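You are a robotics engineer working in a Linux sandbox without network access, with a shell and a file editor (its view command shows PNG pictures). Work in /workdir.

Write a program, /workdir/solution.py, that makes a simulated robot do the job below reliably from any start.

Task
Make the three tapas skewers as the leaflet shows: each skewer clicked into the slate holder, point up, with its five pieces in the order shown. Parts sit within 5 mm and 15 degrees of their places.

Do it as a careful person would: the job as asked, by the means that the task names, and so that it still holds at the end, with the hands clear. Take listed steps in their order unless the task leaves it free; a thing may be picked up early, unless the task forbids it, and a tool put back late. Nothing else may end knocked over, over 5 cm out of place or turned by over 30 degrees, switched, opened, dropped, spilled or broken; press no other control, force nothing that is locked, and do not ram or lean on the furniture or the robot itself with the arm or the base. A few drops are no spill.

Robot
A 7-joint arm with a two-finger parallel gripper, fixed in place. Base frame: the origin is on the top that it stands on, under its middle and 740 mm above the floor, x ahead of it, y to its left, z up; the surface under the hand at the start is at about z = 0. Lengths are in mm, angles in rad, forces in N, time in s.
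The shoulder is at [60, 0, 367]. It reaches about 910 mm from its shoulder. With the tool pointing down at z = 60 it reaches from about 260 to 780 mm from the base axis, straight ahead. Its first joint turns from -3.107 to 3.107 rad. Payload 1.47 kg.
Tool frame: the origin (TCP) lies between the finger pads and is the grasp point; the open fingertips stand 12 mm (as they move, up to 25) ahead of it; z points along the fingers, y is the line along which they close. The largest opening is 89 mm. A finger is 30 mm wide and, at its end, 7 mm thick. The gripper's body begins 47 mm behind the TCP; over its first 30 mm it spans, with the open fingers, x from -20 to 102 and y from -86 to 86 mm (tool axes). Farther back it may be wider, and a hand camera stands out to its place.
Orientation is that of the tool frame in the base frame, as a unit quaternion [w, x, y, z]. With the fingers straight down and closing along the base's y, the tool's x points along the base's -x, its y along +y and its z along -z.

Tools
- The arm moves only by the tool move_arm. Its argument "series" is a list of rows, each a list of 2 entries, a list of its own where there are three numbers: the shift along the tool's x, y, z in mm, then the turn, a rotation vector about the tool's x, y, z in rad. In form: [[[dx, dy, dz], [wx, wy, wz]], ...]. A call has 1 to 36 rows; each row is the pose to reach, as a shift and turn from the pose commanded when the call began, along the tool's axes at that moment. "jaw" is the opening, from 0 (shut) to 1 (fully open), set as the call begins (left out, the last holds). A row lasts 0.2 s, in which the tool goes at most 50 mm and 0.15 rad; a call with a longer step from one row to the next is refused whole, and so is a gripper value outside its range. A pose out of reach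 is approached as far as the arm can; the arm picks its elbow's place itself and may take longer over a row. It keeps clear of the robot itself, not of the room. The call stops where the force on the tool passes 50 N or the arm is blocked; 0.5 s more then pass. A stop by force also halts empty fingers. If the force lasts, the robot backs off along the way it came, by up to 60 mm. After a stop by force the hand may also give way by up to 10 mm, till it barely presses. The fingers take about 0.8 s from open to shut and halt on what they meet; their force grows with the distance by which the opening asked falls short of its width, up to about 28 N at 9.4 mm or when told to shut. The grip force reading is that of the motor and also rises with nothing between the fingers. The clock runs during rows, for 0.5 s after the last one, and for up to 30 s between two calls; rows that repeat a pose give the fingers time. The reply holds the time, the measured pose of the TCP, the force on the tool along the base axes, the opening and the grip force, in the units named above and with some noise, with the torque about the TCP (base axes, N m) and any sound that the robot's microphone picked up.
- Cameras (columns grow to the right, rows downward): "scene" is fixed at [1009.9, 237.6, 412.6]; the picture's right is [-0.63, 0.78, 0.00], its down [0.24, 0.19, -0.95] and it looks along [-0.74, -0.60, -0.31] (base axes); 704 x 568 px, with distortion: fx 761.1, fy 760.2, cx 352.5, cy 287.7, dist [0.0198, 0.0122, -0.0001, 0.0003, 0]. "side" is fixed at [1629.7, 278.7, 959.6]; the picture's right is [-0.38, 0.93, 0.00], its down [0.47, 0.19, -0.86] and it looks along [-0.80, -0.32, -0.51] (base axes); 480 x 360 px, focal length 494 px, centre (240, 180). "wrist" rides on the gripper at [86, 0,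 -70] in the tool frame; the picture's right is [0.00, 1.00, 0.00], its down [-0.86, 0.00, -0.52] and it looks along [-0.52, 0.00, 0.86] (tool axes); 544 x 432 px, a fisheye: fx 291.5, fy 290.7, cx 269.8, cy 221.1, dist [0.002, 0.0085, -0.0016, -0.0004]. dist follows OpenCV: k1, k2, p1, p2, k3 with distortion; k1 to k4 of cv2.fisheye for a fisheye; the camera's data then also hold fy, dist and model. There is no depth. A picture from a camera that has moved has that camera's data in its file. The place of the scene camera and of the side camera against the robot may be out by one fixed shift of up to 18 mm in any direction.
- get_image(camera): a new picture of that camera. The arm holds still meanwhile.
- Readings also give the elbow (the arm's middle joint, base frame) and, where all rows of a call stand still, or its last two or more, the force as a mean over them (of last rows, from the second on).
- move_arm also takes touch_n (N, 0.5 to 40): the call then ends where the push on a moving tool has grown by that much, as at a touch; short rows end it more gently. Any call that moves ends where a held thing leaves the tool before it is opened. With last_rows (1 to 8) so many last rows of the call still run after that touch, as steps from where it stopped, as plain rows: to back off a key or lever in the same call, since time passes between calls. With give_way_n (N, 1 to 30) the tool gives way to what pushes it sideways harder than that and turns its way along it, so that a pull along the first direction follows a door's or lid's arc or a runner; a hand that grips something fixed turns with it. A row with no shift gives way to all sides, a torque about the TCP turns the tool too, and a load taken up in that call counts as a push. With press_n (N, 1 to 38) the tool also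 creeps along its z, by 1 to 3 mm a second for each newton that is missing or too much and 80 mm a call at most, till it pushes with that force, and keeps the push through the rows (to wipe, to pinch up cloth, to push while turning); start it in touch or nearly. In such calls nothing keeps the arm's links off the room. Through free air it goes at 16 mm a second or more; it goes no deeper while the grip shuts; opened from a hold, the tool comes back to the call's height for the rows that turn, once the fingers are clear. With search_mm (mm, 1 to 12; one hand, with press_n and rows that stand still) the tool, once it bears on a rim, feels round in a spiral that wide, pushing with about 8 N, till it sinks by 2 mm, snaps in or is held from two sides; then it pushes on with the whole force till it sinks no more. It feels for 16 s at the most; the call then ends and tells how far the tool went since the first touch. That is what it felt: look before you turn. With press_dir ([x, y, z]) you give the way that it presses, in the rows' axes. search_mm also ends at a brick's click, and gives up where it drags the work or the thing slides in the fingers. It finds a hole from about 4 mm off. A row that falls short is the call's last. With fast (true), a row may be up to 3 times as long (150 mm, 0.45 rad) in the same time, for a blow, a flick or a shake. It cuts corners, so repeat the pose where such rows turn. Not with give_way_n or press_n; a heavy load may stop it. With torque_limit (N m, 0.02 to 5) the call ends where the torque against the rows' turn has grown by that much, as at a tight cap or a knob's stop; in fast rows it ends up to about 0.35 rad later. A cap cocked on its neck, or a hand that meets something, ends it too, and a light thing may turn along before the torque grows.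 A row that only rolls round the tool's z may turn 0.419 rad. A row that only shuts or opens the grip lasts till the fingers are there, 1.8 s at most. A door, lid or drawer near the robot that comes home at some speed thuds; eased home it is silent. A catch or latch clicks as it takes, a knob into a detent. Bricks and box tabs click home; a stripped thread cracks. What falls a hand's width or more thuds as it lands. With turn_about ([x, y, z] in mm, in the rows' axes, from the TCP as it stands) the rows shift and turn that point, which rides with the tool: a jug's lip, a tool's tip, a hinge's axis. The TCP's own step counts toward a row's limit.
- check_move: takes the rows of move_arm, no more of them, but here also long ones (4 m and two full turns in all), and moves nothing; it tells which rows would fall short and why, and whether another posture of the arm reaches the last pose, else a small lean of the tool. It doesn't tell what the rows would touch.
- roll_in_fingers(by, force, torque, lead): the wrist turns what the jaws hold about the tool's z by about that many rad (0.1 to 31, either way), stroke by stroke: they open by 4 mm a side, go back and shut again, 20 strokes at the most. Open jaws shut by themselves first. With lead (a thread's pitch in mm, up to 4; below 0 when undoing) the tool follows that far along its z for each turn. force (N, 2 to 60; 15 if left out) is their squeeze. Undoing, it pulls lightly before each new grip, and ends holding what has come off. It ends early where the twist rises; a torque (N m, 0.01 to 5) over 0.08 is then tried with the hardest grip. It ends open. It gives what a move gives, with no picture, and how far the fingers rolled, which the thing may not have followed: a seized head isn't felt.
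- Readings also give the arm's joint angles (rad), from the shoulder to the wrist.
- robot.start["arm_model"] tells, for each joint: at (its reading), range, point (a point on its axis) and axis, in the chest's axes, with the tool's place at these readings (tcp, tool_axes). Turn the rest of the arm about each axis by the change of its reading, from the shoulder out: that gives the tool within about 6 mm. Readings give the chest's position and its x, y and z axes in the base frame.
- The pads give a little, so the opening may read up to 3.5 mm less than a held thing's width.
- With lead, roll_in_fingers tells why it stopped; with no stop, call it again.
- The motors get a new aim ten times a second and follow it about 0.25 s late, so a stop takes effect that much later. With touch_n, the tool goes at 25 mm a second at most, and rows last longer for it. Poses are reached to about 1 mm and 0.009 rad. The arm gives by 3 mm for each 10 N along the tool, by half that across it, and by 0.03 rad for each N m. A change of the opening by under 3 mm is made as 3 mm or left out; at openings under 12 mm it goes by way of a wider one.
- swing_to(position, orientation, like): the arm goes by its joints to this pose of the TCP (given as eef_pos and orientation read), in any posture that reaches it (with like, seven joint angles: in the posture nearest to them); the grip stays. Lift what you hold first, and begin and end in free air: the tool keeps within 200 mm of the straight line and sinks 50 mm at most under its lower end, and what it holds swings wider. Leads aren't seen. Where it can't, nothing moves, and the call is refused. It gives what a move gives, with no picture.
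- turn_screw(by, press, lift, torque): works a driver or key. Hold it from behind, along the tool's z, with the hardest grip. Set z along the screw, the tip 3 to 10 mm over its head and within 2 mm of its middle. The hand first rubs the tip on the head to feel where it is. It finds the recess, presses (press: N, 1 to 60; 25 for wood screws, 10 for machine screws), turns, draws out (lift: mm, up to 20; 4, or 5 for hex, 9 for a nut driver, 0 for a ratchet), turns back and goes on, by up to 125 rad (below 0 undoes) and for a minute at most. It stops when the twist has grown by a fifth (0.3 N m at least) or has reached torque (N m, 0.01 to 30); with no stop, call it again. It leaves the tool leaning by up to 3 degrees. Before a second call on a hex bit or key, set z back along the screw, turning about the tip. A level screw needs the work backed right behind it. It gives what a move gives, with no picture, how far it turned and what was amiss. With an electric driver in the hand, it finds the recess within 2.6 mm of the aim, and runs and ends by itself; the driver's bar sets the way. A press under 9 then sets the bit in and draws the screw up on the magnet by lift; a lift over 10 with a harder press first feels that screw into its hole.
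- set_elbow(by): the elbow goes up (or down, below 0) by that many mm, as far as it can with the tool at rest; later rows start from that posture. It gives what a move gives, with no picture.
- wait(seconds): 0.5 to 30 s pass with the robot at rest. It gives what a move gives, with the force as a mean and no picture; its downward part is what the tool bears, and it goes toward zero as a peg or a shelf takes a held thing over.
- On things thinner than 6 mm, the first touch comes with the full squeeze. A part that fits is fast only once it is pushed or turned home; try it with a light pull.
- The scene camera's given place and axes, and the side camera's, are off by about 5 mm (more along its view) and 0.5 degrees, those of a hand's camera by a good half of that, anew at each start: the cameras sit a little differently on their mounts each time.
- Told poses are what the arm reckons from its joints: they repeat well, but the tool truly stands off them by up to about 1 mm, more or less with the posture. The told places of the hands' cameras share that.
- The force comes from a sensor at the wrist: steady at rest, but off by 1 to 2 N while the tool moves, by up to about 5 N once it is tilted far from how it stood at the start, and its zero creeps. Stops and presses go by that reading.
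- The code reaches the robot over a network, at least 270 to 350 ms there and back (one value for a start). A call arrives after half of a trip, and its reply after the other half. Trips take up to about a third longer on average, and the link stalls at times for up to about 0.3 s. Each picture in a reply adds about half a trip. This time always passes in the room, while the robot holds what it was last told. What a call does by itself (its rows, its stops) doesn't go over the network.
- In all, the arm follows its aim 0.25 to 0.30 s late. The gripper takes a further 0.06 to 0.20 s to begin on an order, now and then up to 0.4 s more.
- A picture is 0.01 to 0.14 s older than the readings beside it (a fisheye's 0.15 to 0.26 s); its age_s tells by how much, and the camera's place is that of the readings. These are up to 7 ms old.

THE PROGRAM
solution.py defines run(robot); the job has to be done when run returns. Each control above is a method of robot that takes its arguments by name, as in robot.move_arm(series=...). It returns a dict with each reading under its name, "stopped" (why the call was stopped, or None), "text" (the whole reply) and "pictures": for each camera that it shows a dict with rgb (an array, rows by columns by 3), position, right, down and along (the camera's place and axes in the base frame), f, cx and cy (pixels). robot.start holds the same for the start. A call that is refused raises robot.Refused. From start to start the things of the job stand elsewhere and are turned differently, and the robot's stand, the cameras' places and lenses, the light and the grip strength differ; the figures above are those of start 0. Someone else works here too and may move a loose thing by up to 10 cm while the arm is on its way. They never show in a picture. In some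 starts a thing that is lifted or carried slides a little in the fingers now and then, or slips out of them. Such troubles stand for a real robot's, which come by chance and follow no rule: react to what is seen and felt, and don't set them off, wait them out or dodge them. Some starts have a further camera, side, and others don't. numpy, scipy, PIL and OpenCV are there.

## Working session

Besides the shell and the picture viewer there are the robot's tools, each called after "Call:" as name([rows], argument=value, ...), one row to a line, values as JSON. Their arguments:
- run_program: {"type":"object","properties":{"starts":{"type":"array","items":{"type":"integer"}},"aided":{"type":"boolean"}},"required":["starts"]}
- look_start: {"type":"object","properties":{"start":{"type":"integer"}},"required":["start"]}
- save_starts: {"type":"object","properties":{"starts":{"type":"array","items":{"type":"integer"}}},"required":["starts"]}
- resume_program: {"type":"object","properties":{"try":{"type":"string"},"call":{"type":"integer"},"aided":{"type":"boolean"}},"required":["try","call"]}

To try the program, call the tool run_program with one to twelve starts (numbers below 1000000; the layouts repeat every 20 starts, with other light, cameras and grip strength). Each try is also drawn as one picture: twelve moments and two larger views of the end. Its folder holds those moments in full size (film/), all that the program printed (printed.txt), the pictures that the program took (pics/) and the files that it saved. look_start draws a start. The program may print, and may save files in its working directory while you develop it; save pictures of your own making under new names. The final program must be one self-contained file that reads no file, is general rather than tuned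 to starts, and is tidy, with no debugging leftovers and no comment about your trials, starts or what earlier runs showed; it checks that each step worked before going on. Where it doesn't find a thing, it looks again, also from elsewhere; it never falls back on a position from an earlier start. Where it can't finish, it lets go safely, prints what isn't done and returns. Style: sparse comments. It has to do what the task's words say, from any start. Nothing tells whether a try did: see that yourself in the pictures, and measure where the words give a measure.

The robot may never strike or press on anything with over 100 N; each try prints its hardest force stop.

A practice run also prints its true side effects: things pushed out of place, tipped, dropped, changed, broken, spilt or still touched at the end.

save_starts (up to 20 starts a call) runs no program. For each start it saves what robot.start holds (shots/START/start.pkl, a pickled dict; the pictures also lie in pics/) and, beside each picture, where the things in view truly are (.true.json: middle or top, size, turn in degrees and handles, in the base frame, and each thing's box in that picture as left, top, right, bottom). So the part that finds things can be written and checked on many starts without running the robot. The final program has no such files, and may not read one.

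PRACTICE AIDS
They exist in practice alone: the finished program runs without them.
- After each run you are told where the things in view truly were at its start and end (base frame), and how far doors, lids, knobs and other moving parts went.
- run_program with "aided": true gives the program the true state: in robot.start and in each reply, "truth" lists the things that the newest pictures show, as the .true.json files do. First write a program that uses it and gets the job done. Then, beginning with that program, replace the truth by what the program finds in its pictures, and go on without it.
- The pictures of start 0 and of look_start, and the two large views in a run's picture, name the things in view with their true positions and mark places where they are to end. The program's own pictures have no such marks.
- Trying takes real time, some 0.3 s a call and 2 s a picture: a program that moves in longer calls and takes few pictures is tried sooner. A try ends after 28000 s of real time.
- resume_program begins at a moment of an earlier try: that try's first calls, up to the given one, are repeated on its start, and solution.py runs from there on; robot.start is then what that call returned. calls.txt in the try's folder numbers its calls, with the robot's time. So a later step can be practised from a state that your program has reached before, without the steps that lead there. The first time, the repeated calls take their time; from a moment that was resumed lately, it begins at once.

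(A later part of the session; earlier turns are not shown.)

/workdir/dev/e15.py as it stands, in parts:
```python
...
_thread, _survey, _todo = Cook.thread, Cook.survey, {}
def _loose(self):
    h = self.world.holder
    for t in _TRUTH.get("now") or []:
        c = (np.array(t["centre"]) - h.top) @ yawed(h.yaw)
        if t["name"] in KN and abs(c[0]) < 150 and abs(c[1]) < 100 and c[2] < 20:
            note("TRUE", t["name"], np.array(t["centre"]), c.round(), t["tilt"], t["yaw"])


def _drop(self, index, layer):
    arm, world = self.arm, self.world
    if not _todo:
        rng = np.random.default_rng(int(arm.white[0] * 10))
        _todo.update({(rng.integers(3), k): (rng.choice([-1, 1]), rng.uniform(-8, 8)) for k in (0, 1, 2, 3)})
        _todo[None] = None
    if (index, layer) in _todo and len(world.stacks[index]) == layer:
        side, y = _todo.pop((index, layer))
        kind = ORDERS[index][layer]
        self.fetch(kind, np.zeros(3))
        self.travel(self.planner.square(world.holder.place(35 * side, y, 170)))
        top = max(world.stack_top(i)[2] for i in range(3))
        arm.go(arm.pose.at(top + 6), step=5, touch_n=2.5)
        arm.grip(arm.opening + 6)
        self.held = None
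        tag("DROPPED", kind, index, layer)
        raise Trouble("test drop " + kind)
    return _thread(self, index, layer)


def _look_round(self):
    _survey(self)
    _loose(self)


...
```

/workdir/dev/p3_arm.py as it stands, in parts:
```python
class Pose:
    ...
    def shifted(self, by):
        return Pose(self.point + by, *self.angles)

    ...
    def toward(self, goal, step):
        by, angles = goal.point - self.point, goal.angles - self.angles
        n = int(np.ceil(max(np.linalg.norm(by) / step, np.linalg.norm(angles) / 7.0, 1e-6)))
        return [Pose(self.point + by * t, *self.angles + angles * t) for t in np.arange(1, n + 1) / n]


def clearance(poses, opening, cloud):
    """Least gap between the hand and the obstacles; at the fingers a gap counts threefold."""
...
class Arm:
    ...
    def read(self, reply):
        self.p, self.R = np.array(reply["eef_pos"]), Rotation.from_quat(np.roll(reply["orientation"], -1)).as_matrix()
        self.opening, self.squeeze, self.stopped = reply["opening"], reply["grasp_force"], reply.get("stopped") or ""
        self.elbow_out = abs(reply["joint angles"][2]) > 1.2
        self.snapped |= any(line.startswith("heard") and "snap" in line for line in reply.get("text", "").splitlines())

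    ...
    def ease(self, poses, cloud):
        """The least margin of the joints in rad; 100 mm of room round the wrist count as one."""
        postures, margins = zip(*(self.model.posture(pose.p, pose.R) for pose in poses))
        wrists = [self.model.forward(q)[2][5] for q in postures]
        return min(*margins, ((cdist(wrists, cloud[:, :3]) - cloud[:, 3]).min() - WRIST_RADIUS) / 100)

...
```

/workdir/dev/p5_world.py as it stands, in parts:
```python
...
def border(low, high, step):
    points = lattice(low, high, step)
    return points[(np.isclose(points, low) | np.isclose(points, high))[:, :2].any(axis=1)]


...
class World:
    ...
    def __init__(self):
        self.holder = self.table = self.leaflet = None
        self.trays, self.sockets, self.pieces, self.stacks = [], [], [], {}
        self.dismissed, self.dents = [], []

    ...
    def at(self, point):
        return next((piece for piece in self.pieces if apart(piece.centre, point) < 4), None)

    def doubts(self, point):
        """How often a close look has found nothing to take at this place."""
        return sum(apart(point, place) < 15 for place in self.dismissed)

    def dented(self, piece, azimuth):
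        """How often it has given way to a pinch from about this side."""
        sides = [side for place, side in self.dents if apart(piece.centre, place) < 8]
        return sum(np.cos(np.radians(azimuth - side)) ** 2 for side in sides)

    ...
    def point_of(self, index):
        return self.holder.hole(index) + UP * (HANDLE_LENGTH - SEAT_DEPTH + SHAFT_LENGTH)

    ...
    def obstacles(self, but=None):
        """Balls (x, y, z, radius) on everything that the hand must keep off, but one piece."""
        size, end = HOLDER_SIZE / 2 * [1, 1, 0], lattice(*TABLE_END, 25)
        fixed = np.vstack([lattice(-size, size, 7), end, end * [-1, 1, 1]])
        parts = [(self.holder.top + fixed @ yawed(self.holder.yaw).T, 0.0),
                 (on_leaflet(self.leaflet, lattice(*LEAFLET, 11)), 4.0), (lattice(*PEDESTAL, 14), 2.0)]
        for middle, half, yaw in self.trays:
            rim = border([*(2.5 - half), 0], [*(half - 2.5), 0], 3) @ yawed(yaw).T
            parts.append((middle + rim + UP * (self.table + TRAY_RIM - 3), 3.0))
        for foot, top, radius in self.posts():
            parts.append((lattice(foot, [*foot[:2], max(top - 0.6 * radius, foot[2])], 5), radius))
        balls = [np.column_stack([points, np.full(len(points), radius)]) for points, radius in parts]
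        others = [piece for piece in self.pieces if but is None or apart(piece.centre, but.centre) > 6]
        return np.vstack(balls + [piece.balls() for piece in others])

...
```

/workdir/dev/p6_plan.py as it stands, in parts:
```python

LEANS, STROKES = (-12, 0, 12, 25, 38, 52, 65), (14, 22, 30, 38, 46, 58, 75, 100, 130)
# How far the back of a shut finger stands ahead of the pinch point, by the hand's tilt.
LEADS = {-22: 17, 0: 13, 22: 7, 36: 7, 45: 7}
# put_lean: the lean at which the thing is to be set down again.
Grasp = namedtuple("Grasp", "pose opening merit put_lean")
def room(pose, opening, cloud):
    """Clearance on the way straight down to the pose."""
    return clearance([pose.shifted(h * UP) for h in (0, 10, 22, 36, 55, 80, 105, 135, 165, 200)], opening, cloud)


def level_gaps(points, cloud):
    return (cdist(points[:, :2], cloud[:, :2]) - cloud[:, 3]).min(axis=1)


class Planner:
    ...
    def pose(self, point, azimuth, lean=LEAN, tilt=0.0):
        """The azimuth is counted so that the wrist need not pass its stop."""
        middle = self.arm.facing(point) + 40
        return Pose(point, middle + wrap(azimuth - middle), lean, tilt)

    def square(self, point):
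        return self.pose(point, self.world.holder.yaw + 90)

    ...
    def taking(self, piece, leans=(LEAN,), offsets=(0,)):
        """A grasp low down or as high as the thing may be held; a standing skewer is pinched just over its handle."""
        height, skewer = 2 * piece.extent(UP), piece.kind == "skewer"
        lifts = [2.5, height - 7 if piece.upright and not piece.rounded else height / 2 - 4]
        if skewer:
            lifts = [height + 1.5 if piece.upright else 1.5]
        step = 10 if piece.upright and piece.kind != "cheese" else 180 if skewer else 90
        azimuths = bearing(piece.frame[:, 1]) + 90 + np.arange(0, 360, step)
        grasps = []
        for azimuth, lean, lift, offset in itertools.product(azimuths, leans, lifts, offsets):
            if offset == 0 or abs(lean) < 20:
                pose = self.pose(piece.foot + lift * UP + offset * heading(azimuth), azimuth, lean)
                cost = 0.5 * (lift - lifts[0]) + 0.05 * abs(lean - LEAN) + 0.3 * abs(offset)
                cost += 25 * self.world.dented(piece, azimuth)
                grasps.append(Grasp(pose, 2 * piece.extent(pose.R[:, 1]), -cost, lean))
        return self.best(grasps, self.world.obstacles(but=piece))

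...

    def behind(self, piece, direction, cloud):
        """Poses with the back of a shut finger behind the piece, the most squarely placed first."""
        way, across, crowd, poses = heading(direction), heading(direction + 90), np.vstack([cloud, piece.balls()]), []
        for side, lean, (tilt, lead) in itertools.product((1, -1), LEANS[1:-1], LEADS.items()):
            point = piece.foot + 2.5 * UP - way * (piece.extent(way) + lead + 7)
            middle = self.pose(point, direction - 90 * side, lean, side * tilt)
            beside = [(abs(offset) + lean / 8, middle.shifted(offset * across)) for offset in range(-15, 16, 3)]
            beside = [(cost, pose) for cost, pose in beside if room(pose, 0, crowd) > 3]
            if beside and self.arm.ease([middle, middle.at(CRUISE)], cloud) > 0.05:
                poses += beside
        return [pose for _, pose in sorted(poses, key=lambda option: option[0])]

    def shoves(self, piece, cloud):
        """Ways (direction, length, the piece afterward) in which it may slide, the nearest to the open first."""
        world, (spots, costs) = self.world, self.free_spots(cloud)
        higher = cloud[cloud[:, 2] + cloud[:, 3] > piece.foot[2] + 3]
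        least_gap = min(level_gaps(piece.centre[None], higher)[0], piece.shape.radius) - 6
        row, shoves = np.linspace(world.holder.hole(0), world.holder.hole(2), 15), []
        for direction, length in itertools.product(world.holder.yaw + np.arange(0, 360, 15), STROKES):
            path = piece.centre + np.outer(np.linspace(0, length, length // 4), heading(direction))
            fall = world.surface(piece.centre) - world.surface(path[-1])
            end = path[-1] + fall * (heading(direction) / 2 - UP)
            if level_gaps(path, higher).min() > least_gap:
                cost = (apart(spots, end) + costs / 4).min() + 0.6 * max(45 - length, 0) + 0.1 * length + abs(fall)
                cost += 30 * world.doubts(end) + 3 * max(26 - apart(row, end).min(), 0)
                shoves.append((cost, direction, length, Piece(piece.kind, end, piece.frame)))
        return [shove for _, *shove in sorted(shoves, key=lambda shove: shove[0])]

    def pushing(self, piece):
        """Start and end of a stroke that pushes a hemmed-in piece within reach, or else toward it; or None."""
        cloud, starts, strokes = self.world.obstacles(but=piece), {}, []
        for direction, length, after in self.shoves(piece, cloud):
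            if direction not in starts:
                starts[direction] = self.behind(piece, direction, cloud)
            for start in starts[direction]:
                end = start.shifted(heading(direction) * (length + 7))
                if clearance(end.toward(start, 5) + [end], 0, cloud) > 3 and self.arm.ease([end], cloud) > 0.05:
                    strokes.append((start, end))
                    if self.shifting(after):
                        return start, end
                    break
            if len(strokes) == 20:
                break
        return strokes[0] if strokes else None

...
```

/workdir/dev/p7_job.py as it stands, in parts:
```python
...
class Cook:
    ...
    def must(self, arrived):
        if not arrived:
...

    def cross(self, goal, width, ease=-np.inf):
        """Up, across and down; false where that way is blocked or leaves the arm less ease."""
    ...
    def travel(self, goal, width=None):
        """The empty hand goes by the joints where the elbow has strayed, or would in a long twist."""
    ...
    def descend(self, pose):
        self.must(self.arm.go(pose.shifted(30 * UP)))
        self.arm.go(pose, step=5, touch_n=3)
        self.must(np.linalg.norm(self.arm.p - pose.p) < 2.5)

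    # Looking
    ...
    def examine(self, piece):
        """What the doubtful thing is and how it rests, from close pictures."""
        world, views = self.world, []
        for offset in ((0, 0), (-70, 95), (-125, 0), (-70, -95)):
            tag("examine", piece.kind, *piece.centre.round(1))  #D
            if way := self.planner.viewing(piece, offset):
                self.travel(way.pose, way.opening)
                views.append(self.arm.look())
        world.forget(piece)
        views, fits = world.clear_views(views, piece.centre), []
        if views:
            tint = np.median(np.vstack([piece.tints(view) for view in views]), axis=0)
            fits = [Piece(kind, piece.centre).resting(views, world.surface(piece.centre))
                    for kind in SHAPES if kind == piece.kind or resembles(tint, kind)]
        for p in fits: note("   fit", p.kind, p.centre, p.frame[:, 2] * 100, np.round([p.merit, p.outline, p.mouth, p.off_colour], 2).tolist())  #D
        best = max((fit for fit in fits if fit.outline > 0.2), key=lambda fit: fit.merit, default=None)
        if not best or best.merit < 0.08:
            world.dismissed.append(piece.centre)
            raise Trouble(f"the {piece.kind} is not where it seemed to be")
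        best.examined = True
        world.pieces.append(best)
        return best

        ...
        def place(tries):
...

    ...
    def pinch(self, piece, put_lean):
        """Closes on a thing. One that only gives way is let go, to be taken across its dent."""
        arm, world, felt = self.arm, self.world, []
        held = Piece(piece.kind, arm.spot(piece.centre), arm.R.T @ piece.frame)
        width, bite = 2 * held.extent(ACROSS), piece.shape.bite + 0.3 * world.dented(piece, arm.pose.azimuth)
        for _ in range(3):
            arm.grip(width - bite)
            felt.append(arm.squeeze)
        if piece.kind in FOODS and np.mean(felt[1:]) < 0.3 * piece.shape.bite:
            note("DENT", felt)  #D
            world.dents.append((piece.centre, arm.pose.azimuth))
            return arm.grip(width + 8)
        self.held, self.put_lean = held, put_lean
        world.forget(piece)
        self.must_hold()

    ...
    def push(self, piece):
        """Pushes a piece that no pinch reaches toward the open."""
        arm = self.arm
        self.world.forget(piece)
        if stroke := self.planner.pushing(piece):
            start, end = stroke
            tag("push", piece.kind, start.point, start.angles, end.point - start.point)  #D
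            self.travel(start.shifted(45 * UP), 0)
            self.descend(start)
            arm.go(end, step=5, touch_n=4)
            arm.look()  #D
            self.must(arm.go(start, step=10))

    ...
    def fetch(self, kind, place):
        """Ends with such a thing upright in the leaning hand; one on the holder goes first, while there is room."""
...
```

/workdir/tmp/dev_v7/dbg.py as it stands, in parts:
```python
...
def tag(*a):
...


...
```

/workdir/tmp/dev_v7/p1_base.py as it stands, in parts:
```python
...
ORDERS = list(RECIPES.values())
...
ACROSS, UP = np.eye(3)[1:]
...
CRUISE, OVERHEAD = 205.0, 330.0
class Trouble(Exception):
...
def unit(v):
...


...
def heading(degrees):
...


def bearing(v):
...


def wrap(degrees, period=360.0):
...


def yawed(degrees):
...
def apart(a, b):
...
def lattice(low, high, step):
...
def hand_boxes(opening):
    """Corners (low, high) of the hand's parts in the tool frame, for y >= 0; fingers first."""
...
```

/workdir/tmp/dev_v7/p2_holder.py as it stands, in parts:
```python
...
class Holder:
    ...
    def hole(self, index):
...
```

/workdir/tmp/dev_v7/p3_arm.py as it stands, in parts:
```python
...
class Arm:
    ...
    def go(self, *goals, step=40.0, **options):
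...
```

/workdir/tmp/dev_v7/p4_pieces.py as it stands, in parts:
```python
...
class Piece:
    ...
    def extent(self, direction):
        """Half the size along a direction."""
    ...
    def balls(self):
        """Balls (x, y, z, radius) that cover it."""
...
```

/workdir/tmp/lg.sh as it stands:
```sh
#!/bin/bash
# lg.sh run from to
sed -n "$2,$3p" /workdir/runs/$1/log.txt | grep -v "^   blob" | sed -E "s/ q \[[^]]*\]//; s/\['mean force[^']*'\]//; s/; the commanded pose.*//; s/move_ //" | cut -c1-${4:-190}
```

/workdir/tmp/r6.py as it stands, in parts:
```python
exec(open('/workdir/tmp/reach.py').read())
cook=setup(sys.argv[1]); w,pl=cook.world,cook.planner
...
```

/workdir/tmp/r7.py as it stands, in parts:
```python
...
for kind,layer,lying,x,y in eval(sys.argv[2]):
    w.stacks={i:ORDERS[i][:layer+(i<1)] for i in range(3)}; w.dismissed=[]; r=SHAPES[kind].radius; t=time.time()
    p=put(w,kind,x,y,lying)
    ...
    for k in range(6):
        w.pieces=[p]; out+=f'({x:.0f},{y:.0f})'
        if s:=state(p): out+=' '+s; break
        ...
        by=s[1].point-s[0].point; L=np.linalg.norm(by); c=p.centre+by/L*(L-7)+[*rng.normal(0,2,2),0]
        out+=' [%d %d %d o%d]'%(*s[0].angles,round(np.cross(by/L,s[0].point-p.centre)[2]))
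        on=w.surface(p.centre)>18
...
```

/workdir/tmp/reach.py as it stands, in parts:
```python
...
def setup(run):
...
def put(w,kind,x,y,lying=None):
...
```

```bash
cd /workdir; cmp solution.py tmp/final_v7.py && echo v7; n=$(grep -n "^MISHAP stopped in row 7" runs/046_start10/log.txt | head -1 | cut -d: -f1); bash tmp/lg.sh 046_start10 $((n-8)) $n 170; echo; grep -n -A6 "^grasp \[ *19[0-9]" runs/046_start10/log.txt | grep -E "grasp|touch" | cut -c1-130; for r in 046_start10 046_start4; do for n in $(grep -n "^MISHAP a pose" runs/$r/log.txt | cut -d: -f1 | head -3); do echo; sed -n "$((n-3)),$((n-1))p" runs/$r/log.txt | sed -E "s/ F \[[^]]*\]//" | cut -c1-260; done; done
```

```text
v7
TRUE gherkin chunk [ 197. -306.   40.] [ 22. -25.   8.] 0 -54.0
grasp [ 197.  -306.8   40.4] 50 32 2.5 2.8
## look gherkin
152 10 {'jaw': 0.36} t 340.5 p [193.6, -310.8, 109.0] F [0.1, -0.1, -0.1] o 31.9 0.0  
153 pic 39 wrist
seen gherkin [ 196.3 -306.6   40.4] [0.73, 0.63, 0.43, 0.49]
154 2  t 342.7 p [193.2, -310.6, 94.1] F [0.1, -0.1, 0.0] o 31.9 0.1  
155 7 {'touch_n': 3} t 344.9 p [192.3, -310.3, 70.0] F [0.3, 0.0, -0.2] o 31.9 0.0 stopped in row 7: the force on the tool changed by as much as was asked
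MISHAP stopped in row 7: the force on the tool changed by as much as was asked

276:grasp [ 197.  -306.8   40.4] 50 32 2.5 2.8
282-155 move_ 7 {'touch_n': 3} t 344.9 p [192.3, -310.3, 70.0] F [0.3, 0.0, -0.2] o 31.9 0.0 q [-1.6  0.5  0.1  2.3  0.5  0.9 -2.8
327:grasp [ 196.6 -306.9   40.6] 50 32 2.5 2.8
333-179 move_ 7 {'touch_n': 3} t 391.9 p [193.2, -310.6, 69.7] F [0.0, -0.5, 0.4] o 31.7 0.0 q [-1.7  0.5  0.3  2.3  0.4  0.9 -2.7
375:grasp [ 196.6 -306.7   40.7] 50 32 2.5 2.4
381-200 move_ 7 {'touch_n': 3} t 436.2 p [192.6, -312.7, 68.1] F [0.1, -0.1, 0.6] o 32.4 0.1 q [-1.6  0.5  0.2  2.3  0.5  0.9 -2.7
422:grasp [ 196.9 -306.5   40.4] 50 32 2.5 2.2
428-221 move_ 7 {'touch_n': 3} t 480.4 p [192.7, -310.7, 70.0] F [0.0, -0.2, 0.3] o 32.4 0.5 q [-1.6  0.5  0.1  2.3  0.5  0.9 -2.8
474:grasp [ 196.9 -306.5   40.6] 50 32 2.5 1.9
480-245 move_ 7 {'touch_n': 3} t 527.5 p [192.3, -311.7, 68.7] F [-0.1, -0.3, 0.5] o 31.9 0.2 q [-1.7  0.5  0.3  2.3  0.5  0.9 -2.
522:grasp [ 196.6 -306.7   40.9] 50 32 2.5 2.4
528-266 move_ 7 {'touch_n': 3} t 571.8 p [192.3, -312.7, 68.4] F [0.3, -0.2, 0.3] o 31.7 0.0 q [-1.6  0.5  0.2  2.3  0.5  0.9 -2.7
569:grasp [ 196.6 -305.8   40.1] 90 40 9.0 -0.4
575-287 move_ 7 {'touch_n': 3} t 615.6 p [196.5, -312.8, 70.5] F [0.1, -0.3, -0.1] o 39.6 0.1 q [-1.5  0.6  0.2  2.1  0.1  1.1 -2.
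1693:grasp [ 194.8 -420.1   13.3] -30 38 9.0 4.6
1756:grasp [ 195.4 -418.5   13.5] -30 38 9.0 5.5

713 move_ 1  t 1618.1 p [-301.8, -213.2, 356.8] o 88.8 0.1 q [-2.5 -0.2 -0.1  2.1  0.2  1.2 -1.9]  
714 swing 0  t 1620.4 p [-360.3, 5.5, 357.2] o 88.8 0.1 q [-2.7 -0.1 -0.5  2.1  0.1  1.3 -2.2]  
715 move_ 12 {'jaw': 1.0} t 1624.4 p [-144.5, 5.8, 194.8] o 88.8 0.1 q [-2.9 -0.1 -0.5  2.6  0.1  1.3 -2.9]  ["out of reach, approached as far as the arm can: row 10 (row 10: the arm would meet the robot's body; short by 20.0 mm and 0.0 rad)"]

756 move_ 1  t 1720.2 p [-311.5, -196.5, 357.2] o 88.8 0.2 q [-2.5 -0.2 -0.2  2.1  0.1  1.2 -1.9]  
757 swing 0  t 1722.5 p [-360.7, 3.9, 357.3] o 88.8 0.0 q [-2.6 -0.1 -0.6  2.1  0.1  1.3 -2.2]  
758 move_ 11 {'jaw': 1.0} t 1726.5 p [-162.2, 4.9, 205.9] o 88.8 0.1 q [-3.  -0.1 -0.4  2.6  0.2  1.3 -2.9]  ["out of reach, approached as far as the arm can: row 9 (row 9: the arm would meet the robot's body; short by 28.0 mm and 0.0 rad)"]

788 move_ 1  t 1789.3 p [-298.1, -218.9, 357.1] o 88.8 0.0 q [-2.5 -0.2 -0.1  2.1  0.2  1.2 -1.9]  
789 swing 0  t 1791.6 p [-360.3, 2.4, 356.9] o 88.8 0.0 q [-2.7 -0.1 -0.5  2.1  0.1  1.3 -2.2]  
790 move_ 12 {'jaw': 1.0} t 1795.7 p [-141.8, 4.0, 186.5] o 88.8 0.1 q [-2.9 -0.1 -0.4  2.6  0.1  1.3 -2.9]  ["out of reach, approached as far as the arm can: row 10 (row 10: the arm would meet the robot's body; short by 9.0 mm and 0.0 rad)"]

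256 move_ 6  t 559.2 p [418.1, -336.5, 355.3] o 88.7 0.0 q [-1.1  0.6  0.3  1.2  0.2  1.9 -2.6]  
257 swing 0  t 565.5 p [353.4, -301.2, 357.4] o 88.7 0.1 q [-0.8 -0.1  0.   2.1 -0.1  1.3  2.2]  
258 move_ 13 {'jaw': 0.0} t 569.2 p [310.8, -242.1, 230.7] o 0.0 22.9 q [-1.4 -0.7  1.1  3.  -0.3  0.3  3.1]  ["out of reach, approached as far as the arm can: row 8 (row 8: the arm would meet the robot's body; short by 4.0 mm and 0.017 rad)"]
```

```bash
cd /workdir && cat > tmp/r8.py <<'E'
exec(open('/workdir/tmp/reach.py').read())
cook=setup('046_start4'); w,pl=cook.world,cook.planner
w.stacks={0:ORDERS[0][:3],1:ORDERS[1][:3],2:ORDERS[2][:3]}; w.pieces=[]
p=put(w,'cheese',29,-16); p.frame=yawed(159); cloud=w.obstacles(but=p)
for side in (1,-1):
  for tilt in (22,36,45):
    for lean in (0,12):
        m=pl.pose(w.holder.place(35,-43,2.5),90-90*side,lean,side*tilt)
        reach=[max([y for y in range(-43,50,3) if clearance([m.shifted([dx,yy+43,0]) for yy in range(-43,y+1,3)],0,cloud)>3] or [None]) for dx in (-4,-2,0,2,4)]
        print(side,tilt,lean,round(room(m,0,cloud),1),round(cook.arm.ease([m],cloud),2),round(cook.arm.ease([m.at(CRUISE)],cloud),2),reach)
print('robot side')
for side in (1,-1):
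  for tilt in (22,36,45):
    for lean in (0,):
        m=pl.pose(w.holder.place(35,28,2.5),270-90*side,lean,side*tilt)
        reach=[min([y for y in range(28,-50,-3) if clearance([m.shifted([dx,yy-28,0]) for yy in range(28,y-1,-3)],0,cloud)>3] or [None]) for dx in (-4,-2,0,2,4)]
        print(side,tilt,lean,round(room(m,0,cloud),1),round(cook.arm.ease([m],cloud),2),round(cook.arm.ease([m.at(CRUISE)],cloud),2),reach)
E
python tmp/r8.py; ls runs/046_start4/pics | wc -l; grep -A8 "^## push" runs/046_start4/log.txt | grep -E "pic|push" | head -8
```

```text
1 22 0 10.6 0.71 0.88 [-25, -19, -22, -22, -37]
1 22 12 6.0 0.61 0.77 [-43, -43, -40, -34, -28]
1 36 0 12.5 0.9 1.12 [-10, -1, 2, -1, -10]
1 36 12 11.9 0.94 1.0 [-19, -16, -13, -13, -16]
1 45 0 -4.0 0.47 1.22 [None, None, None, None, None]
1 45 12 -4.0 0.52 1.14 [None, None, None, None, None]
-1 22 0 10.6 0.71 0.88 [-25, -22, -16, -19, -37]
-1 22 12 4.0 0.86 0.92 [-37, -40, -43, None, None]
-1 36 0 12.5 0.9 1.09 [-10, -1, 5, 2, -10]
-1 36 12 12.6 0.88 1.02 [-16, -16, -22, -25, -25]
-1 45 0 -4.0 0.47 1.11 [None, None, None, None, None]
-1 45 12 -4.0 0.46 1.06 [None, None, None, None, None]
robot side
1 22 0 5.5 0.08 0.24 [25, 13, 16, 19, None]
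1 36 0 10.5 0.31 0.12 [10, -8, -5, 1, 10]
1 45 0 9.2 0.29 0.08 [1, -17, -14, -5, 4]
-1 22 0 5.5 -0.06 0.15 [25, 19, 22, 22, None]
-1 36 0 10.5 0.32 0.1 [10, -2, -2, 1, 10]
-1 45 0 9.2 0.29 0.08 [1, -14, -11, -5, 4]
764
## push gherkin [ 253.2 -254.    35.3] [149.9   0.   45. ] [-22.5 -39.    0. ]
134 pic 31 wrist
## push cheese [ 310.1 -257.7   34.7] [-180.    0.   45.] [ -0. -45.   0.]
## push cheese [ 318.7 -255.9   35.2] [-30.  12. -45.] [-14.5 -25.1   0. ]
414 pic 114 wrist
## push cheese [ 299.1 -322.3   34.9] [-30.  12.  45.] [18.5 32.   0. ]
454 pic 128 wrist
## push cheese [ 318.4 -245.6   35. ] [-15.  12. -45.] [ -9.6 -35.7   0. ]
```

```bash
cd /workdir && python - <<'E'
def sub(f,a,b):
    s=open(f).read(); assert s.count(a)==1,(f,a,s.count(a)); open(f,'w').write(s.replace(a,b))
f='dev/p6_plan.py'
sub(f,'''            beside = [(abs(offset) + lean / 8, middle.shifted(offset * across)) for offset in range(-15, 16, 3)]
''','''            offsets = range(-12, 13, 2) if lean < 20 else (-3, 0, 3)
            beside = [(abs(offset) + lean / 8, middle.shifted(offset * across)) for offset in offsets]
''')
sub(f,'''        least_gap = min(level_gaps(piece.centre[None], higher)[0], piece.shape.radius) - 6
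        row, shoves = np.linspace(world.holder.hole(0), world.holder.hole(2), 15), []
''','''        row, shoves = np.linspace(world.holder.hole(0), world.holder.hole(2), 30), []
        least_gap = min(level_gaps(piece.centre[None], higher)[0], 15) - 4
        least_off_row = min(apart(row, piece.centre).min() + 4, 30)
''')
sub(f,'''            if level_gaps(path, higher).min() > least_gap:
                cost = (apart(spots, end) + costs / 4).min() + 0.6 * max(45 - length, 0) + 0.1 * length + abs(fall)
                cost += 30 * world.doubts(end) + 3 * max(26 - apart(row, end).min(), 0)
''','''            if level_gaps(path, higher).min() > least_gap and (off_row := apart(row, end).min()) > least_off_row:
                cost = (apart(spots, end) + costs / 4).min() + 0.1 * length + abs(fall)
                cost += 30 * world.doubts(end) + 3 * max(30 - off_row, 0)
''')
sub(f,'''STROKES = (-12, 0, 12, 25, 38, 52, 65), (14, 22, 30, 38, 46, 58, 75, 100, 130)''','''STROKES = (-12, 0, 12, 25, 38, 52, 65), (8, 14, 20, 26, 32, 38, 46, 58, 75, 100, 130)''')
sub(f,'''self.world.dented(piece, azimuth)''','''self.world.balked(piece, azimuth)''')
f='dev/p5_world.py'
sub(f,'''        self.dismissed, self.dents = [], []''','''        self.dismissed, self.balks = [], []''')
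sub(f,'''    def dented(self, piece, azimuth):
        """How often it has given way to a pinch from about this side."""
        sides = [side for place, side in self.dents if''','''    def balked(self, piece, azimuth):
        """How often a pinch of it from about this side has failed."""
        sides = [side for place, side in self.balks if''')
f='dev/p7_job.py'
sub(f,'world.dented(','world.balked(')
sub(f,'world.dents.append(','world.balks.append(')
sub(f,'''        self.must(np.linalg.norm(self.arm.p - pose.p) < 2.5)
''','''        if np.linalg.norm(self.arm.p - pose.p) > 2.5:
            self.world.balks.append((pose.point, pose.azimuth))
            raise Trouble("the fingers do not get down")
''')
sub(f,'''        world, views = self.world, []
        for offset in''','''        world, views = self.world, []
        world.dismissed.append(piece.centre)
        for offset in''')
sub(f,'''            world.dismissed.append(piece.centre)
            raise Trouble(f"the {piece.kind} is not where it seemed to be")
''','''            raise Trouble(f"the {piece.kind} is not where it seemed to be")
        world.dismissed.pop()
''')
s=open('dev/e15.py').read()
a=s.index('def _drop('); b=s.index('def _look_round')
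s=s[:a]+'''def _drop(self, index, layer):
    arm, world = self.arm, self.world
    if not _todo:
        rng = np.random.default_rng(int(arm.white[0] * 10))
        _todo.update({(rng.integers(3), k): rng.uniform(-110, 110) for k in range(5)})
        _todo[None] = None
    if (index, layer) in _todo and len(world.stacks[index]) == layer:
        x = _todo.pop((index, layer))
        kind = ORDERS[index][layer]
        self.fetch(kind, np.zeros(3))
        a, b = arm.pose.at(CRUISE).point, world.point_of(index) * [1, 1, 0] + UP * CRUISE
        at = b + unit(a - b) * abs(x)
        self.travel(self.planner.square(at + unit(a - b) * 45))
        arm.go(arm.pose.shifted(unit(b - a) * 80), width=arm.opening + 5)
        self.held = None
        tag("DROPPED", kind, index, layer, at - world.holder.top)
        raise Trouble("test drop " + kind)
    return _thread(self, index, layer)


'''+s[b:]
s=s.replace('abs(c[0]) < 150 and abs(c[1]) < 100 and c[2] < 20','abs(c[0]) < 135 and -85 < c[1] < 130 and c[2] < 20')
open('dev/e16.py','w').write(s)
E
./build.sh dev dev/e16.py; python tmp/undef.py
```

```text
1625 solution.py
```

Call:
run_program(starts=[4,11,15], aided=true)

```text
start 4: the program ran to its end; ended at 3074 s after 1319 calls; force stops 0; side effects: none; picture: runs/047_start4/film.png
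truly, at the start (base frame, mm): slate skewer holder middle [275.0, -280.0, 16.0], turned 180.0 degrees; gherkin chunk middle [160.0, -372.0, 8.0], turned -130.0 degrees; pearl onion middle [471.0, -172.0, 14.0], turned 180.0 degrees; cherry tomato middle [61.0, -410.0, 16.0], turned 13.0 degrees; black olive middle [473.0, -235.0, 15.0], turned 180.0 degrees; green olive middle [266.0, -392.0, 13.0], turned -125.0 degrees; chorizo slice middle [77.0, -245.0, 10.0], turned 180.0 degrees; cheese cube middle [71.0, -180.0, 12.0], turned 180.0 degrees; green olive middle [545.0, -300.0, 17.0], turned -163.0 degrees; cheese cube middle [3.0, -180.0, 12.0], turned -163.0 degrees; cherry tomato middle [10.0, -380.0, 16.0], turned -163.0 degrees; chorizo slice middle [9.0, -245.0, 10.0], turned -163.0 degrees; pearl onion middle [539.0, -172.0, 14.0], turned -163.0 degrees; gherkin chunk middle [11.0, -315.0, 12.0], turned -163.0 degrees; green olive middle [609.0, -300.0, 17.0], turned -146.0 degrees; black olive middle [547.0, -235.0, 15.0], turned -163.0 degrees
truly, at the end (base frame, mm): slate skewer holder middle [275.0, -275.0, 16.0], turned -177.0 degrees; gherkin chunk middle [205.0, -278.0, 94.0], turned 1.0 degrees; pearl onion middle [345.0, -272.0, 80.0], turned -177.0 degrees; cherry tomato middle [225.0, -287.0, 45.0], turned 178.0 degrees; black olive middle [344.0, -272.0, 125.0], turned -177.0 degrees; green olive middle [204.0, -278.0, 115.0], turned -18.0 degrees; chorizo slice middle [276.0, -275.0, 60.0], turned -113.0 degrees; cheese cube middle [275.0, -275.0, 116.0], turned 93.0 degrees; green olive middle [401.0, -291.0, 11.0], turned -165.0 degrees; cheese cube middle [275.0, -275.0, 74.0], turned -177.0 degrees; cherry tomato middle [344.0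, -271.0, 102.0], turned -141.0 degrees; chorizo slice middle [205.0, -278.0, 60.0], turned -89.0 degrees; pearl onion middle [205.0, -278.0, 76.0], turned -153.0 degrees; gherkin chunk middle [346.0, -272.0, 62.0], turned -79.0 degrees; green olive middle [275.0, -276.0, 95.0], turned -134.0 degrees; black olive middle [400.0, -260.0, 10.0], turned 99.0 degrees
Mishap: test drop gherkin
Mishap: test drop cheese
Mishap: test drop green olive
Mishap: test drop black olive
Mishap: the green olive is hemmed in
Mishap: the green olive is hemmed in
Mishap: the green olive is hemmed in
Mishap: the green olive is hemmed in
Mishap: the green olive is hemmed in
Mishap: the green olive is hemmed in
Mishap: the green olive is hemmed in
Mishap: the green olive is hemmed in
Mishap: the green olive is hemmed in
Mishap: the green olive is hemmed in
Mishap: test drop tomato
Mishap: the tomato is hemmed in
Mishap: the tomato is hemmed in
Mishap: the tomato is hemmed in
Mishap: the tomato is hemmed in
Mishap: the tomato is hemmed in
Mishap: the tomato is hemmed in
Mishap: the tomato is hemmed in
Mishap: the tomato is hemmed in
Mishap: the tomato is hemmed in
Mishap: the black olive is hemmed in
Mishap: the black olive is hemmed in
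Mishap: the black olive is not where it seemed to be
Mishap: the black olive is hemmed in
Mishap: the black olive is not where it seemed to be
Mishap: a pose is out of reach
Mishap: the black olive is hemmed in
Mishap: a pose is out of reach
Mishap: a pose is out of reach
Mishap: the onion is hemmed in
Not done at the red dot: green olive
Not done at the yellow dot: tomato
Not done at the white dot: black olive

start 11: the program ran to its end; ended at 1169 s after 573 calls; force stops 0; side effects: none; picture: runs/047_start11/film.png
truly, at the start (base frame, mm): slate skewer holder middle [225.0, -280.0, 16.0], turned 180.0 degrees; gherkin chunk middle [61.0, -343.0, 12.0], turned -44.0 degrees; pearl onion middle [421.0, -172.0, 14.0], turned 180.0 degrees; cherry tomato middle [149.0, -396.0, 12.0], turned -21.0 degrees; black olive middle [423.0, -235.0, 15.0], turned 180.0 degrees; green olive middle [208.0, -408.0, 13.0], turned 73.0 degrees; chorizo slice middle [27.0, -245.0, 10.0], turned 180.0 degrees; cheese cube middle [21.0, -180.0, 12.0], turned 180.0 degrees; green olive middle [495.0, -300.0, 17.0], turned -163.0 degrees; cheese cube middle [-47.0, -180.0, 12.0], turned -163.0 degrees; cherry tomato middle [-40.0, -380.0, 16.0], turned -163.0 degrees; chorizo slice middle [-41.0, -245.0, 10.0], turned -163.0 degrees; pearl onion middle [489.0, -172.0, 14.0], turned -163.0 degrees; gherkin chunk middle [-39.0, -315.0, 12.0], turned -163.0 degrees; green olive middle [559.0, -300.0, 17.0], turned -146.0 degrees; black olive middle [497.0, -235.0, 15.0], turned -163.0 degrees
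truly, at the end (base frame, mm): slate skewer holder middle [225.0, -280.0, 16.0], turned -180.0 degrees; gherkin chunk middle [294.0, -281.0, 62.0], turned 22.0 degrees; pearl onion middle [155.0, -280.0, 76.0], turned 180.0 degrees; cherry tomato middle [224.0, -280.0, 136.0], turned 74.0 degrees; black olive middle [155.0, -280.0, 139.0], turned -134.0 degrees; green olive middle [155.0, -280.0, 115.0], turned -163.0 degrees; chorizo slice middle [225.0, -280.0, 60.0], turned -111.0 degrees; cheese cube middle [224.0, -280.0, 74.0], turned -1.0 degrees; green olive middle [294.0, -280.0, 149.0], turned -105.0 degrees; cheese cube middle [224.0, -280.0, 116.0], turned 180.0 degrees; cherry tomato middle [294.0, -280.0, 102.0], turned -143.0 degrees; chorizo slice middle [154.0, -281.0, 60.0], turned -98.0 degrees; pearl onion middle [295.0, -281.0, 80.0], turned -159.0 degrees; gherkin chunk middle [155.0, -281.0, 94.0], turned -98.0 degrees; green olive middle [224.0, -280.0, 95.0], turned -149.0 degrees; black olive middle [294.0, -279.0, 125.0], turned -157.0 degrees
Mishap: test drop chorizo
Mishap: test drop cheese
Mishap: test drop green olive
Mishap: test drop black olive
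Mishap: test drop green olive

start 15: the program ran to its end; ended at 1522 s after 679 calls; force stops 0; side effects: none; picture: runs/047_start15/film.png
truly, at the start (base frame, mm): slate skewer holder middle [325.0, -280.0, 16.0], turned 180.0 degrees; gherkin chunk middle [165.0, -290.0, 12.0], turned -13.0 degrees; pearl onion middle [521.0, -172.0, 14.0], turned 180.0 degrees; cherry tomato middle [167.0, -411.0, 16.0], turned -119.0 degrees; black olive middle [523.0, -235.0, 15.0], turned 180.0 degrees; green olive middle [310.0, -395.0, 13.0], turned 123.0 degrees; chorizo slice middle [127.0, -245.0, 10.0], turned 180.0 degrees; cheese cube middle [121.0, -180.0, 12.0], turned 180.0 degrees; green olive middle [595.0, -300.0, 17.0], turned -163.0 degrees; cheese cube middle [53.0, -180.0, 12.0], turned -163.0 degrees; cherry tomato middle [60.0, -380.0, 16.0], turned -163.0 degrees; chorizo slice middle [59.0, -245.0, 10.0], turned -163.0 degrees; pearl onion middle [589.0, -172.0, 14.0], turned -163.0 degrees; gherkin chunk middle [61.0, -315.0, 12.0], turned -163.0 degrees; green olive middle [659.0, -300.0, 17.0], turned -146.0 degrees; black olive middle [597.0, -235.0, 15.0], turned -163.0 degrees
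truly, at the end (base frame, mm): slate skewer holder middle [325.0, -280.0, 16.0], turned 180.0 degrees; gherkin chunk middle [165.0, -290.0, 12.0], turned -13.0 degrees; pearl onion middle [446.0, -232.0, 12.0], turned 120.0 degrees; cherry tomato middle [395.0, -280.0, 102.0], turned 1.0 degrees; black olive middle [523.0, -235.0, 15.0], turned 180.0 degrees; green olive middle [395.0, -279.0, 149.0], turned 22.0 degrees; chorizo slice middle [324.0, -280.0, 60.0], turned -142.0 degrees; cheese cube middle [324.0, -279.0, 74.0], turned 179.0 degrees; green olive middle [325.0, -280.0, 95.0], turned -158.0 degrees; cheese cube middle [324.0, -280.0, 116.0], turned -179.0 degrees; cherry tomato middle [324.0, -280.0, 136.0], turned 59.0 degrees; chorizo slice middle [201.0, -269.0, 14.0], turned -97.0 degrees; pearl onion middle [396.0, -280.0, 80.0], turned -157.0 degrees; gherkin chunk middle [396.0, -281.0, 62.0], turned 163.0 degrees; green olive middle [450.0, -298.0, 11.0], turned -32.0 degrees; black olive middle [395.0, -279.0, 125.0], turned -158.0 degrees
Mishap: test drop chorizo
Mishap: the chorizo is hemmed in
Mishap: the chorizo is hemmed in
Mishap: the chorizo is hemmed in
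Mishap: the chorizo is hemmed in
Mishap: the chorizo is hemmed in
Mishap: the chorizo is hemmed in
Mishap: no chorizo is found
Mishap: the chorizo is hemmed in
Mishap: the chorizo is hemmed in
Mishap: test drop onion
Mishap: test drop tomato
Mishap: the tomato is hemmed in
Mishap: test drop green olive
Not done at the white dot: chorizo, onion, gherkin, green olive, black olive
```

```bash
cd /workdir && cp tmp/final_v7.py solution.py; for r in runs/047*; do echo == $r; grep -E "^(TRUE|## push|## DROPPED|## rearrange)" $r/log.txt | cut -c1-110 | awk '!s[$0]++' | head -45; done
```

```text
== runs/047_start11
## DROPPED chorizo 2 0 [-120.4    9.1  172.8]
## DROPPED cheese 1 1 [-56.2  27.5 172.8]
TRUE cheese cube [ 208. -158.    8.] [-18. 123. -24.] 180 93.0
## DROPPED green olive 1 2 [ 53.7  -3.8 172.9]
## DROPPED black olive 0 3 [158.2  31.6 172.7]
## rearrange green olive 112 25 25 12.9
## rearrange green olive 102 65 -12 4.8
## DROPPED green olive 0 4 [138.5  34.6 173. ]
## rearrange green olive 178 25 25 8.0
## rearrange green olive -7 -12 65 8.2
== runs/047_start15
## DROPPED chorizo 2 0 [-92.    4.  171.9]
TRUE chorizo slice [ 201. -269.   14.] [-124.   11.  -19.] 90 -97.0
TRUE chorizo slice [ 201. -269.   14.] [-124.   11.  -18.] 90 -97.0
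## DROPPED onion 0 1 [ 71.8   1.5 172. ]
TRUE pearl onion [ 446. -232.   12.] [121.  48. -21.] 132 120.0
## DROPPED tomato 0 2 [ 62.6  -2.3 172.2]
TRUE cherry tomato [ 352. -282.   44.] [27. -2. 11.] 90 -84.0
## push tomato [ 359.3 -255.8   36.1] [-180.    0.   45.] [ -0. -45.   0.]
TRUE cherry tomato [ 352. -316.   44.] [ 27. -36.  11.] 90 -90.0
## rearrange tomato 95 25 25 5.1
## DROPPED green olive 0 4 [131.3  -4.7 172. ]
TRUE green olive [ 450. -298.   11.] [125. -18. -22.] 90 -32.0
## rearrange tomato -29 -12 65 5.5
== runs/047_start4
## DROPPED gherkin 0 0 [ -1.8 -35.5 172.5]
## DROPPED cheese 1 1 [-98.7  48.3 172.4]
## DROPPED green olive 1 2 [107.9  -8.2 172.6]
TRUE green olive [ 402. -301.   11.] [127. -21. -21.] 90 -163.0
## DROPPED black olive 0 3 [ 91.7   4.8 172.7]
TRUE black olive [ 401. -251.   10.] [126.  29. -22.] 90 109.0
## push green olive [ 402.6 -328.5    3.6] [-180.   25.  -22.] [ 0. 33.  0.]
TRUE green olive [ 402. -301.   11.] [127. -22. -22.] 90 -163.0
TRUE black olive [ 401. -251.   10.] [126.  28. -23.] 90 109.0
## push green olive [ 402.6 -328.4    3.6] [-179.6   25.   -22. ] [-0.2 33.   0. ]
TRUE green olive [ 402. -301.   11.] [126. -24. -22.] 90 -163.0
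TRUE black olive [ 401. -251.   10.] [126.  26. -23.] 90 109.0
## push green olive [ 403.  -328.6    3.8] [-179.1   25.   -22. ] [-0.4 27.   0. ]
TRUE green olive [ 402. -301.   11.] [126. -26. -22.] 90 -163.0
TRUE black olive [ 401. -251.   10.] [126.  24. -23.] 90 109.0
## push green olive [ 403.1 -328.7    4.5] [-178.7   25.   -22. ] [-0.6 27.   0. ]
TRUE green olive [ 402. -301.   11.] [126. -27. -22.] 90 -163.0
TRUE black olive [ 401. -251.   10.] [126.  23. -23.] 90 109.0
## push green olive [ 403.5 -328.6    4.2] [-178.4   25.   -22. ] [-0.8 27.   0. ]
TRUE green olive [ 402. -301.   11.] [126. -30. -22.] 90 -165.0
TRUE black olive [ 401. -251.   10.] [127.  20. -23.] 90 109.0
## push green olive [ 400.5 -328.6    3.6] [-177.6   25.   -36. ] [-0.6 15.   0. ]
TRUE green olive [ 402. -300.   11.] [126. -29. -21.] 90 -166.0
TRUE black olive [ 401. -251.   10.] [127.  20. -22.] 90 109.0
## push green olive [ 400.3 -327.5    3.4] [-177.6   38.   -36. ] [-0.6 15.   0. ]
TRUE green olive [ 401. -299.   11.] [125. -28. -22.] 90 -171.0
## push green olive [ 406.3 -335.8    4.1] [-177.6   38.    22. ] [-1.1 27.   0. ]
TRUE green olive [ 401. -297.   11.] [125. -28. -22.] 90 -171.0
TRUE black olive [ 401. -251.   10.] [127.  18. -23.] 90 109.0
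## push green olive [ 399.9 -324.5    3.7] [-177.2   38.   -36. ] [-0.7 15.   0. ]
TRUE green olive [ 401. -297.   11.] [124. -29. -22.] 90 -171.0
TRUE black olive [ 401. -251.   10.] [127.  17. -23.] 90 109.0
## push green olive [ 403. -324.    5.] [ 3. 25. 36.] [-0.8 15.   0. ]
## DROPPED tomato 1 4 [-20.1 -12.7 172.3]
TRUE cherry tomato [ 225. -287.   45.] [-51.  -9.  12.] 85 178.0
TRUE green olive [ 401. -291.   11.] [125. -22. -22.] 90 -165.0
TRUE cherry tomato [ 225. -287.   45.] [-50.  -9.  12.] 85 178.0
TRUE cherry tomato [ 225. -287.   45.] [-51.  -9.  13.] 85 178.0
TRUE green olive [ 401. -291.   11.] [125. -22. -21.] 90 -165.0
TRUE black olive [ 401. -251.   10.] [127.  18. -22.] 90 109.0
## push black olive [ 400.4 -220.9    3.5] [182.9  52.    0. ] [  0.8 -15.    0. ]
TRUE black olive [ 401. -252.   10.] [127.  17. -22.] 90 107.0
## push black olive [ 400.5 -222.4    4. ] [182.9  52.    0. ] [  1. -21.   0.]
TRUE black olive [ 400. -260.   10.] [125.   9. -23.] 90 99.0
TRUE black olive [ 400. -260.   10.] [125.   9. -22.] 90 99.0
```

```bash
cd /workdir && python - <<'E'
def sub(f,a,b):
    s=open(f).read(); assert s.count(a)==1,(f,a,s.count(a)); open(f,'w').write(s.replace(a,b))
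f='dev/p6_plan.py'
s=open(f).read()
a=s.index('    def behind(self'); b=s.index('    def shoves(self')
s=s[:a]+'''    def behind(self, piece, direction, cloud):
        """Poses with the shut fingers just behind the piece, the most squarely placed first."""
        axes, height, crowd, options = yawed(direction), 2 * piece.extent(UP), np.vstack([cloud, piece.balls()]), []
        for by, lean, tilt in itertools.product(range(0, 360, 90), LEANS[:-1], TILTS):
            pose = self.pose(piece.foot + 2.5 * UP, direction + by, lean, tilt)
            ahead, aside, up = ((pose.p + SHUT_FINGERS @ pose.R.T - piece.foot) @ axes).T
            lead = ahead[up < height].max()
            face = np.unique(2 * np.round(aside[(ahead > lead - 3) & (up < 0.7 * height)] / 2))[1:-1]
            pose = pose.shifted(-axes[:, 0] * (lead + piece.extent(axes[:, 0]) + RUN_UP))
            beside = [(abs(y - face.mean()) - len(face) / 2, pose.shifted(-y * axes[:, 1])) for y in face]
            beside = [(cost, start) for cost, start in beside if room(start, 0, crowd) > 3]
            if beside and self.arm.ease([pose, pose.at(CRUISE)], cloud) > 0.05:
                options += beside
        return [start for _, start in sorted(options, key=lambda option: option[0])]

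'''+s[b:]
open(f,'w').write(s)
sub(f,'''# How far the back of a shut finger stands ahead of the pinch point, by the hand's tilt.
LEADS = {-22: 17, 0: 13, 22: 7, 36: 7, 45: 7}
''','''SHUT_FINGERS = np.vstack([lattice(low - high * ACROSS, high, 2) for low, high in hand_boxes(0)[:2]])
''')
sub(f,'''LEANS, STROKES = (-12, 0, 12, 25, 38, 52, 65), (8, 14, 20, 26, 32, 38, 46, 58, 75, 100, 130)
''','''LEANS, TILTS = (-12, 0, 12, 25, 38, 52, 65), (-45, -36, -22, 0, 22, 36, 45)
STROKES, RUN_UP = (8, 14, 20, 26, 32, 38, 46, 58, 75, 100, 130), 7.0
''')
sub(f,'''                end = start.shifted(heading(direction) * (length + 7))
                if clearance(end.toward(start, 5) + [end], 0, cloud) > 3 and self.arm.ease([end], cloud) > 0.05:
''','''                end = start.shifted(heading(direction) * (length + RUN_UP))
                clear = clearance([end], 0, cloud) > 3 and clearance(start.toward(end, 5), 0, cloud) > 3
                if clear and self.arm.ease([end], cloud) > 0.05:
''')
f='dev/p5_world.py'
sub(f,'''        fixed = np.vstack([lattice(-size, size, 7), end, end * [-1, 1, 1]])''','''        fixed = np.vstack([lattice(-size, size, 7), border(-size - 24 * UP, size - 8 * UP, 8), end, end * [-1, 1, 1]])''')
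f='dev/p7_job.py'
sub(f,'arm.go(end, step=5, touch_n=4)','arm.go(end, step=5, touch_n=2)')
s=open('tmp/r7.py').read()
s=s.replace("w.stacks={i:ORDERS[i][:layer+(i<1)] for i in range(3)};","w.stacks={i:ORDERS[i][:layer+(i<1)] for i in range(3)}; others=[q for q in ALL if abs(q.centre[0]-w.holder.top[0])>140][layer*2:];").replace("w.pieces=[p];","w.pieces=others+[p];").replace("rng=np","ALL=list(w.pieces); rng=np")
s=s.replace("' [%d %d %d o%d]'%(*s[0].angles,round(np.cross(by/L,s[0].point-p.centre)[2]))","' [%d %d %d]'%(wrap(s[0].angles[0]-bearing(by)),*s[0].angles[1:])")
open('tmp/r7.py','w').write(s)
E
export OMP_NUM_THREADS=1 OPENBLAS_NUM_THREADS=1
(timeout 500 python tmp/r7.py 045_start110 "[('green olive',2,17,127,-21),('chorizo',0,83,-124,11),('tomato',2,50,125,0),('onion',1,None,-128,-10),('black olive',3,109,126,29),('gherkin',2,None,27,-14),('green olive',2,40,0,58)]" > tmp/r2a.txt & timeout 500 python tmp/r7.py 046_start4 "[('green olive',2,17,127,-21),('chorizo',0,83,-124,11),('black olive',3,109,126,29),('chorizo',0,None,125,5),('cheese',1,None,124,-10),('tomato',2,96,27,-2),('cheese',1,None,35,-2)]" > tmp/r2b.txt; wait); cat tmp/r2a.txt; echo; cat tmp/r2b.txt
```

```text
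green olive L2 ly (127,-21) [0 -12 -22](128,-94) s 3
chorizo     L0 ly (-124,11) [0 -12 22](-125,5) STUCK 19
tomato      L2 ly (125,0) [0 12 -45](124,-99) s 2
onion       L1 up (-128,-10) [0 0 22](-127,-110) T 6
black olive L3 ly (126,29) [0 0 -22](127,-102) s 2
gherkin     L2 up (27,-14) [90 0 -36](26,25) [90 0 -45](26,33) s 34
green olive L2 ly (0,58) [-89 -12 22](-74,77) [-89 12 36](-52,92) [90 25 -22](-32,82) s 25

green olive L2 ly (127,-21) [0 -12 -22](128,-77) s 3
chorizo     L0 ly (-124,11) [0 -12 22](-123,-1) STUCK 22
black olive L3 ly (126,29) [0 -12 -22](125,-70) [-179 12 36](116,-106) s 11
chorizo     L0 up (125,5) [0 -12 -22](124,-95) T 8
cheese      L1 up (124,-10) [0 -12 -22](123,-84) s 2
tomato      L2 ly (27,-2) [-90 0 45](27,-35) R 10
cheese      L1 up (35,-2) [90 0 -45](34,-40) T 7
```

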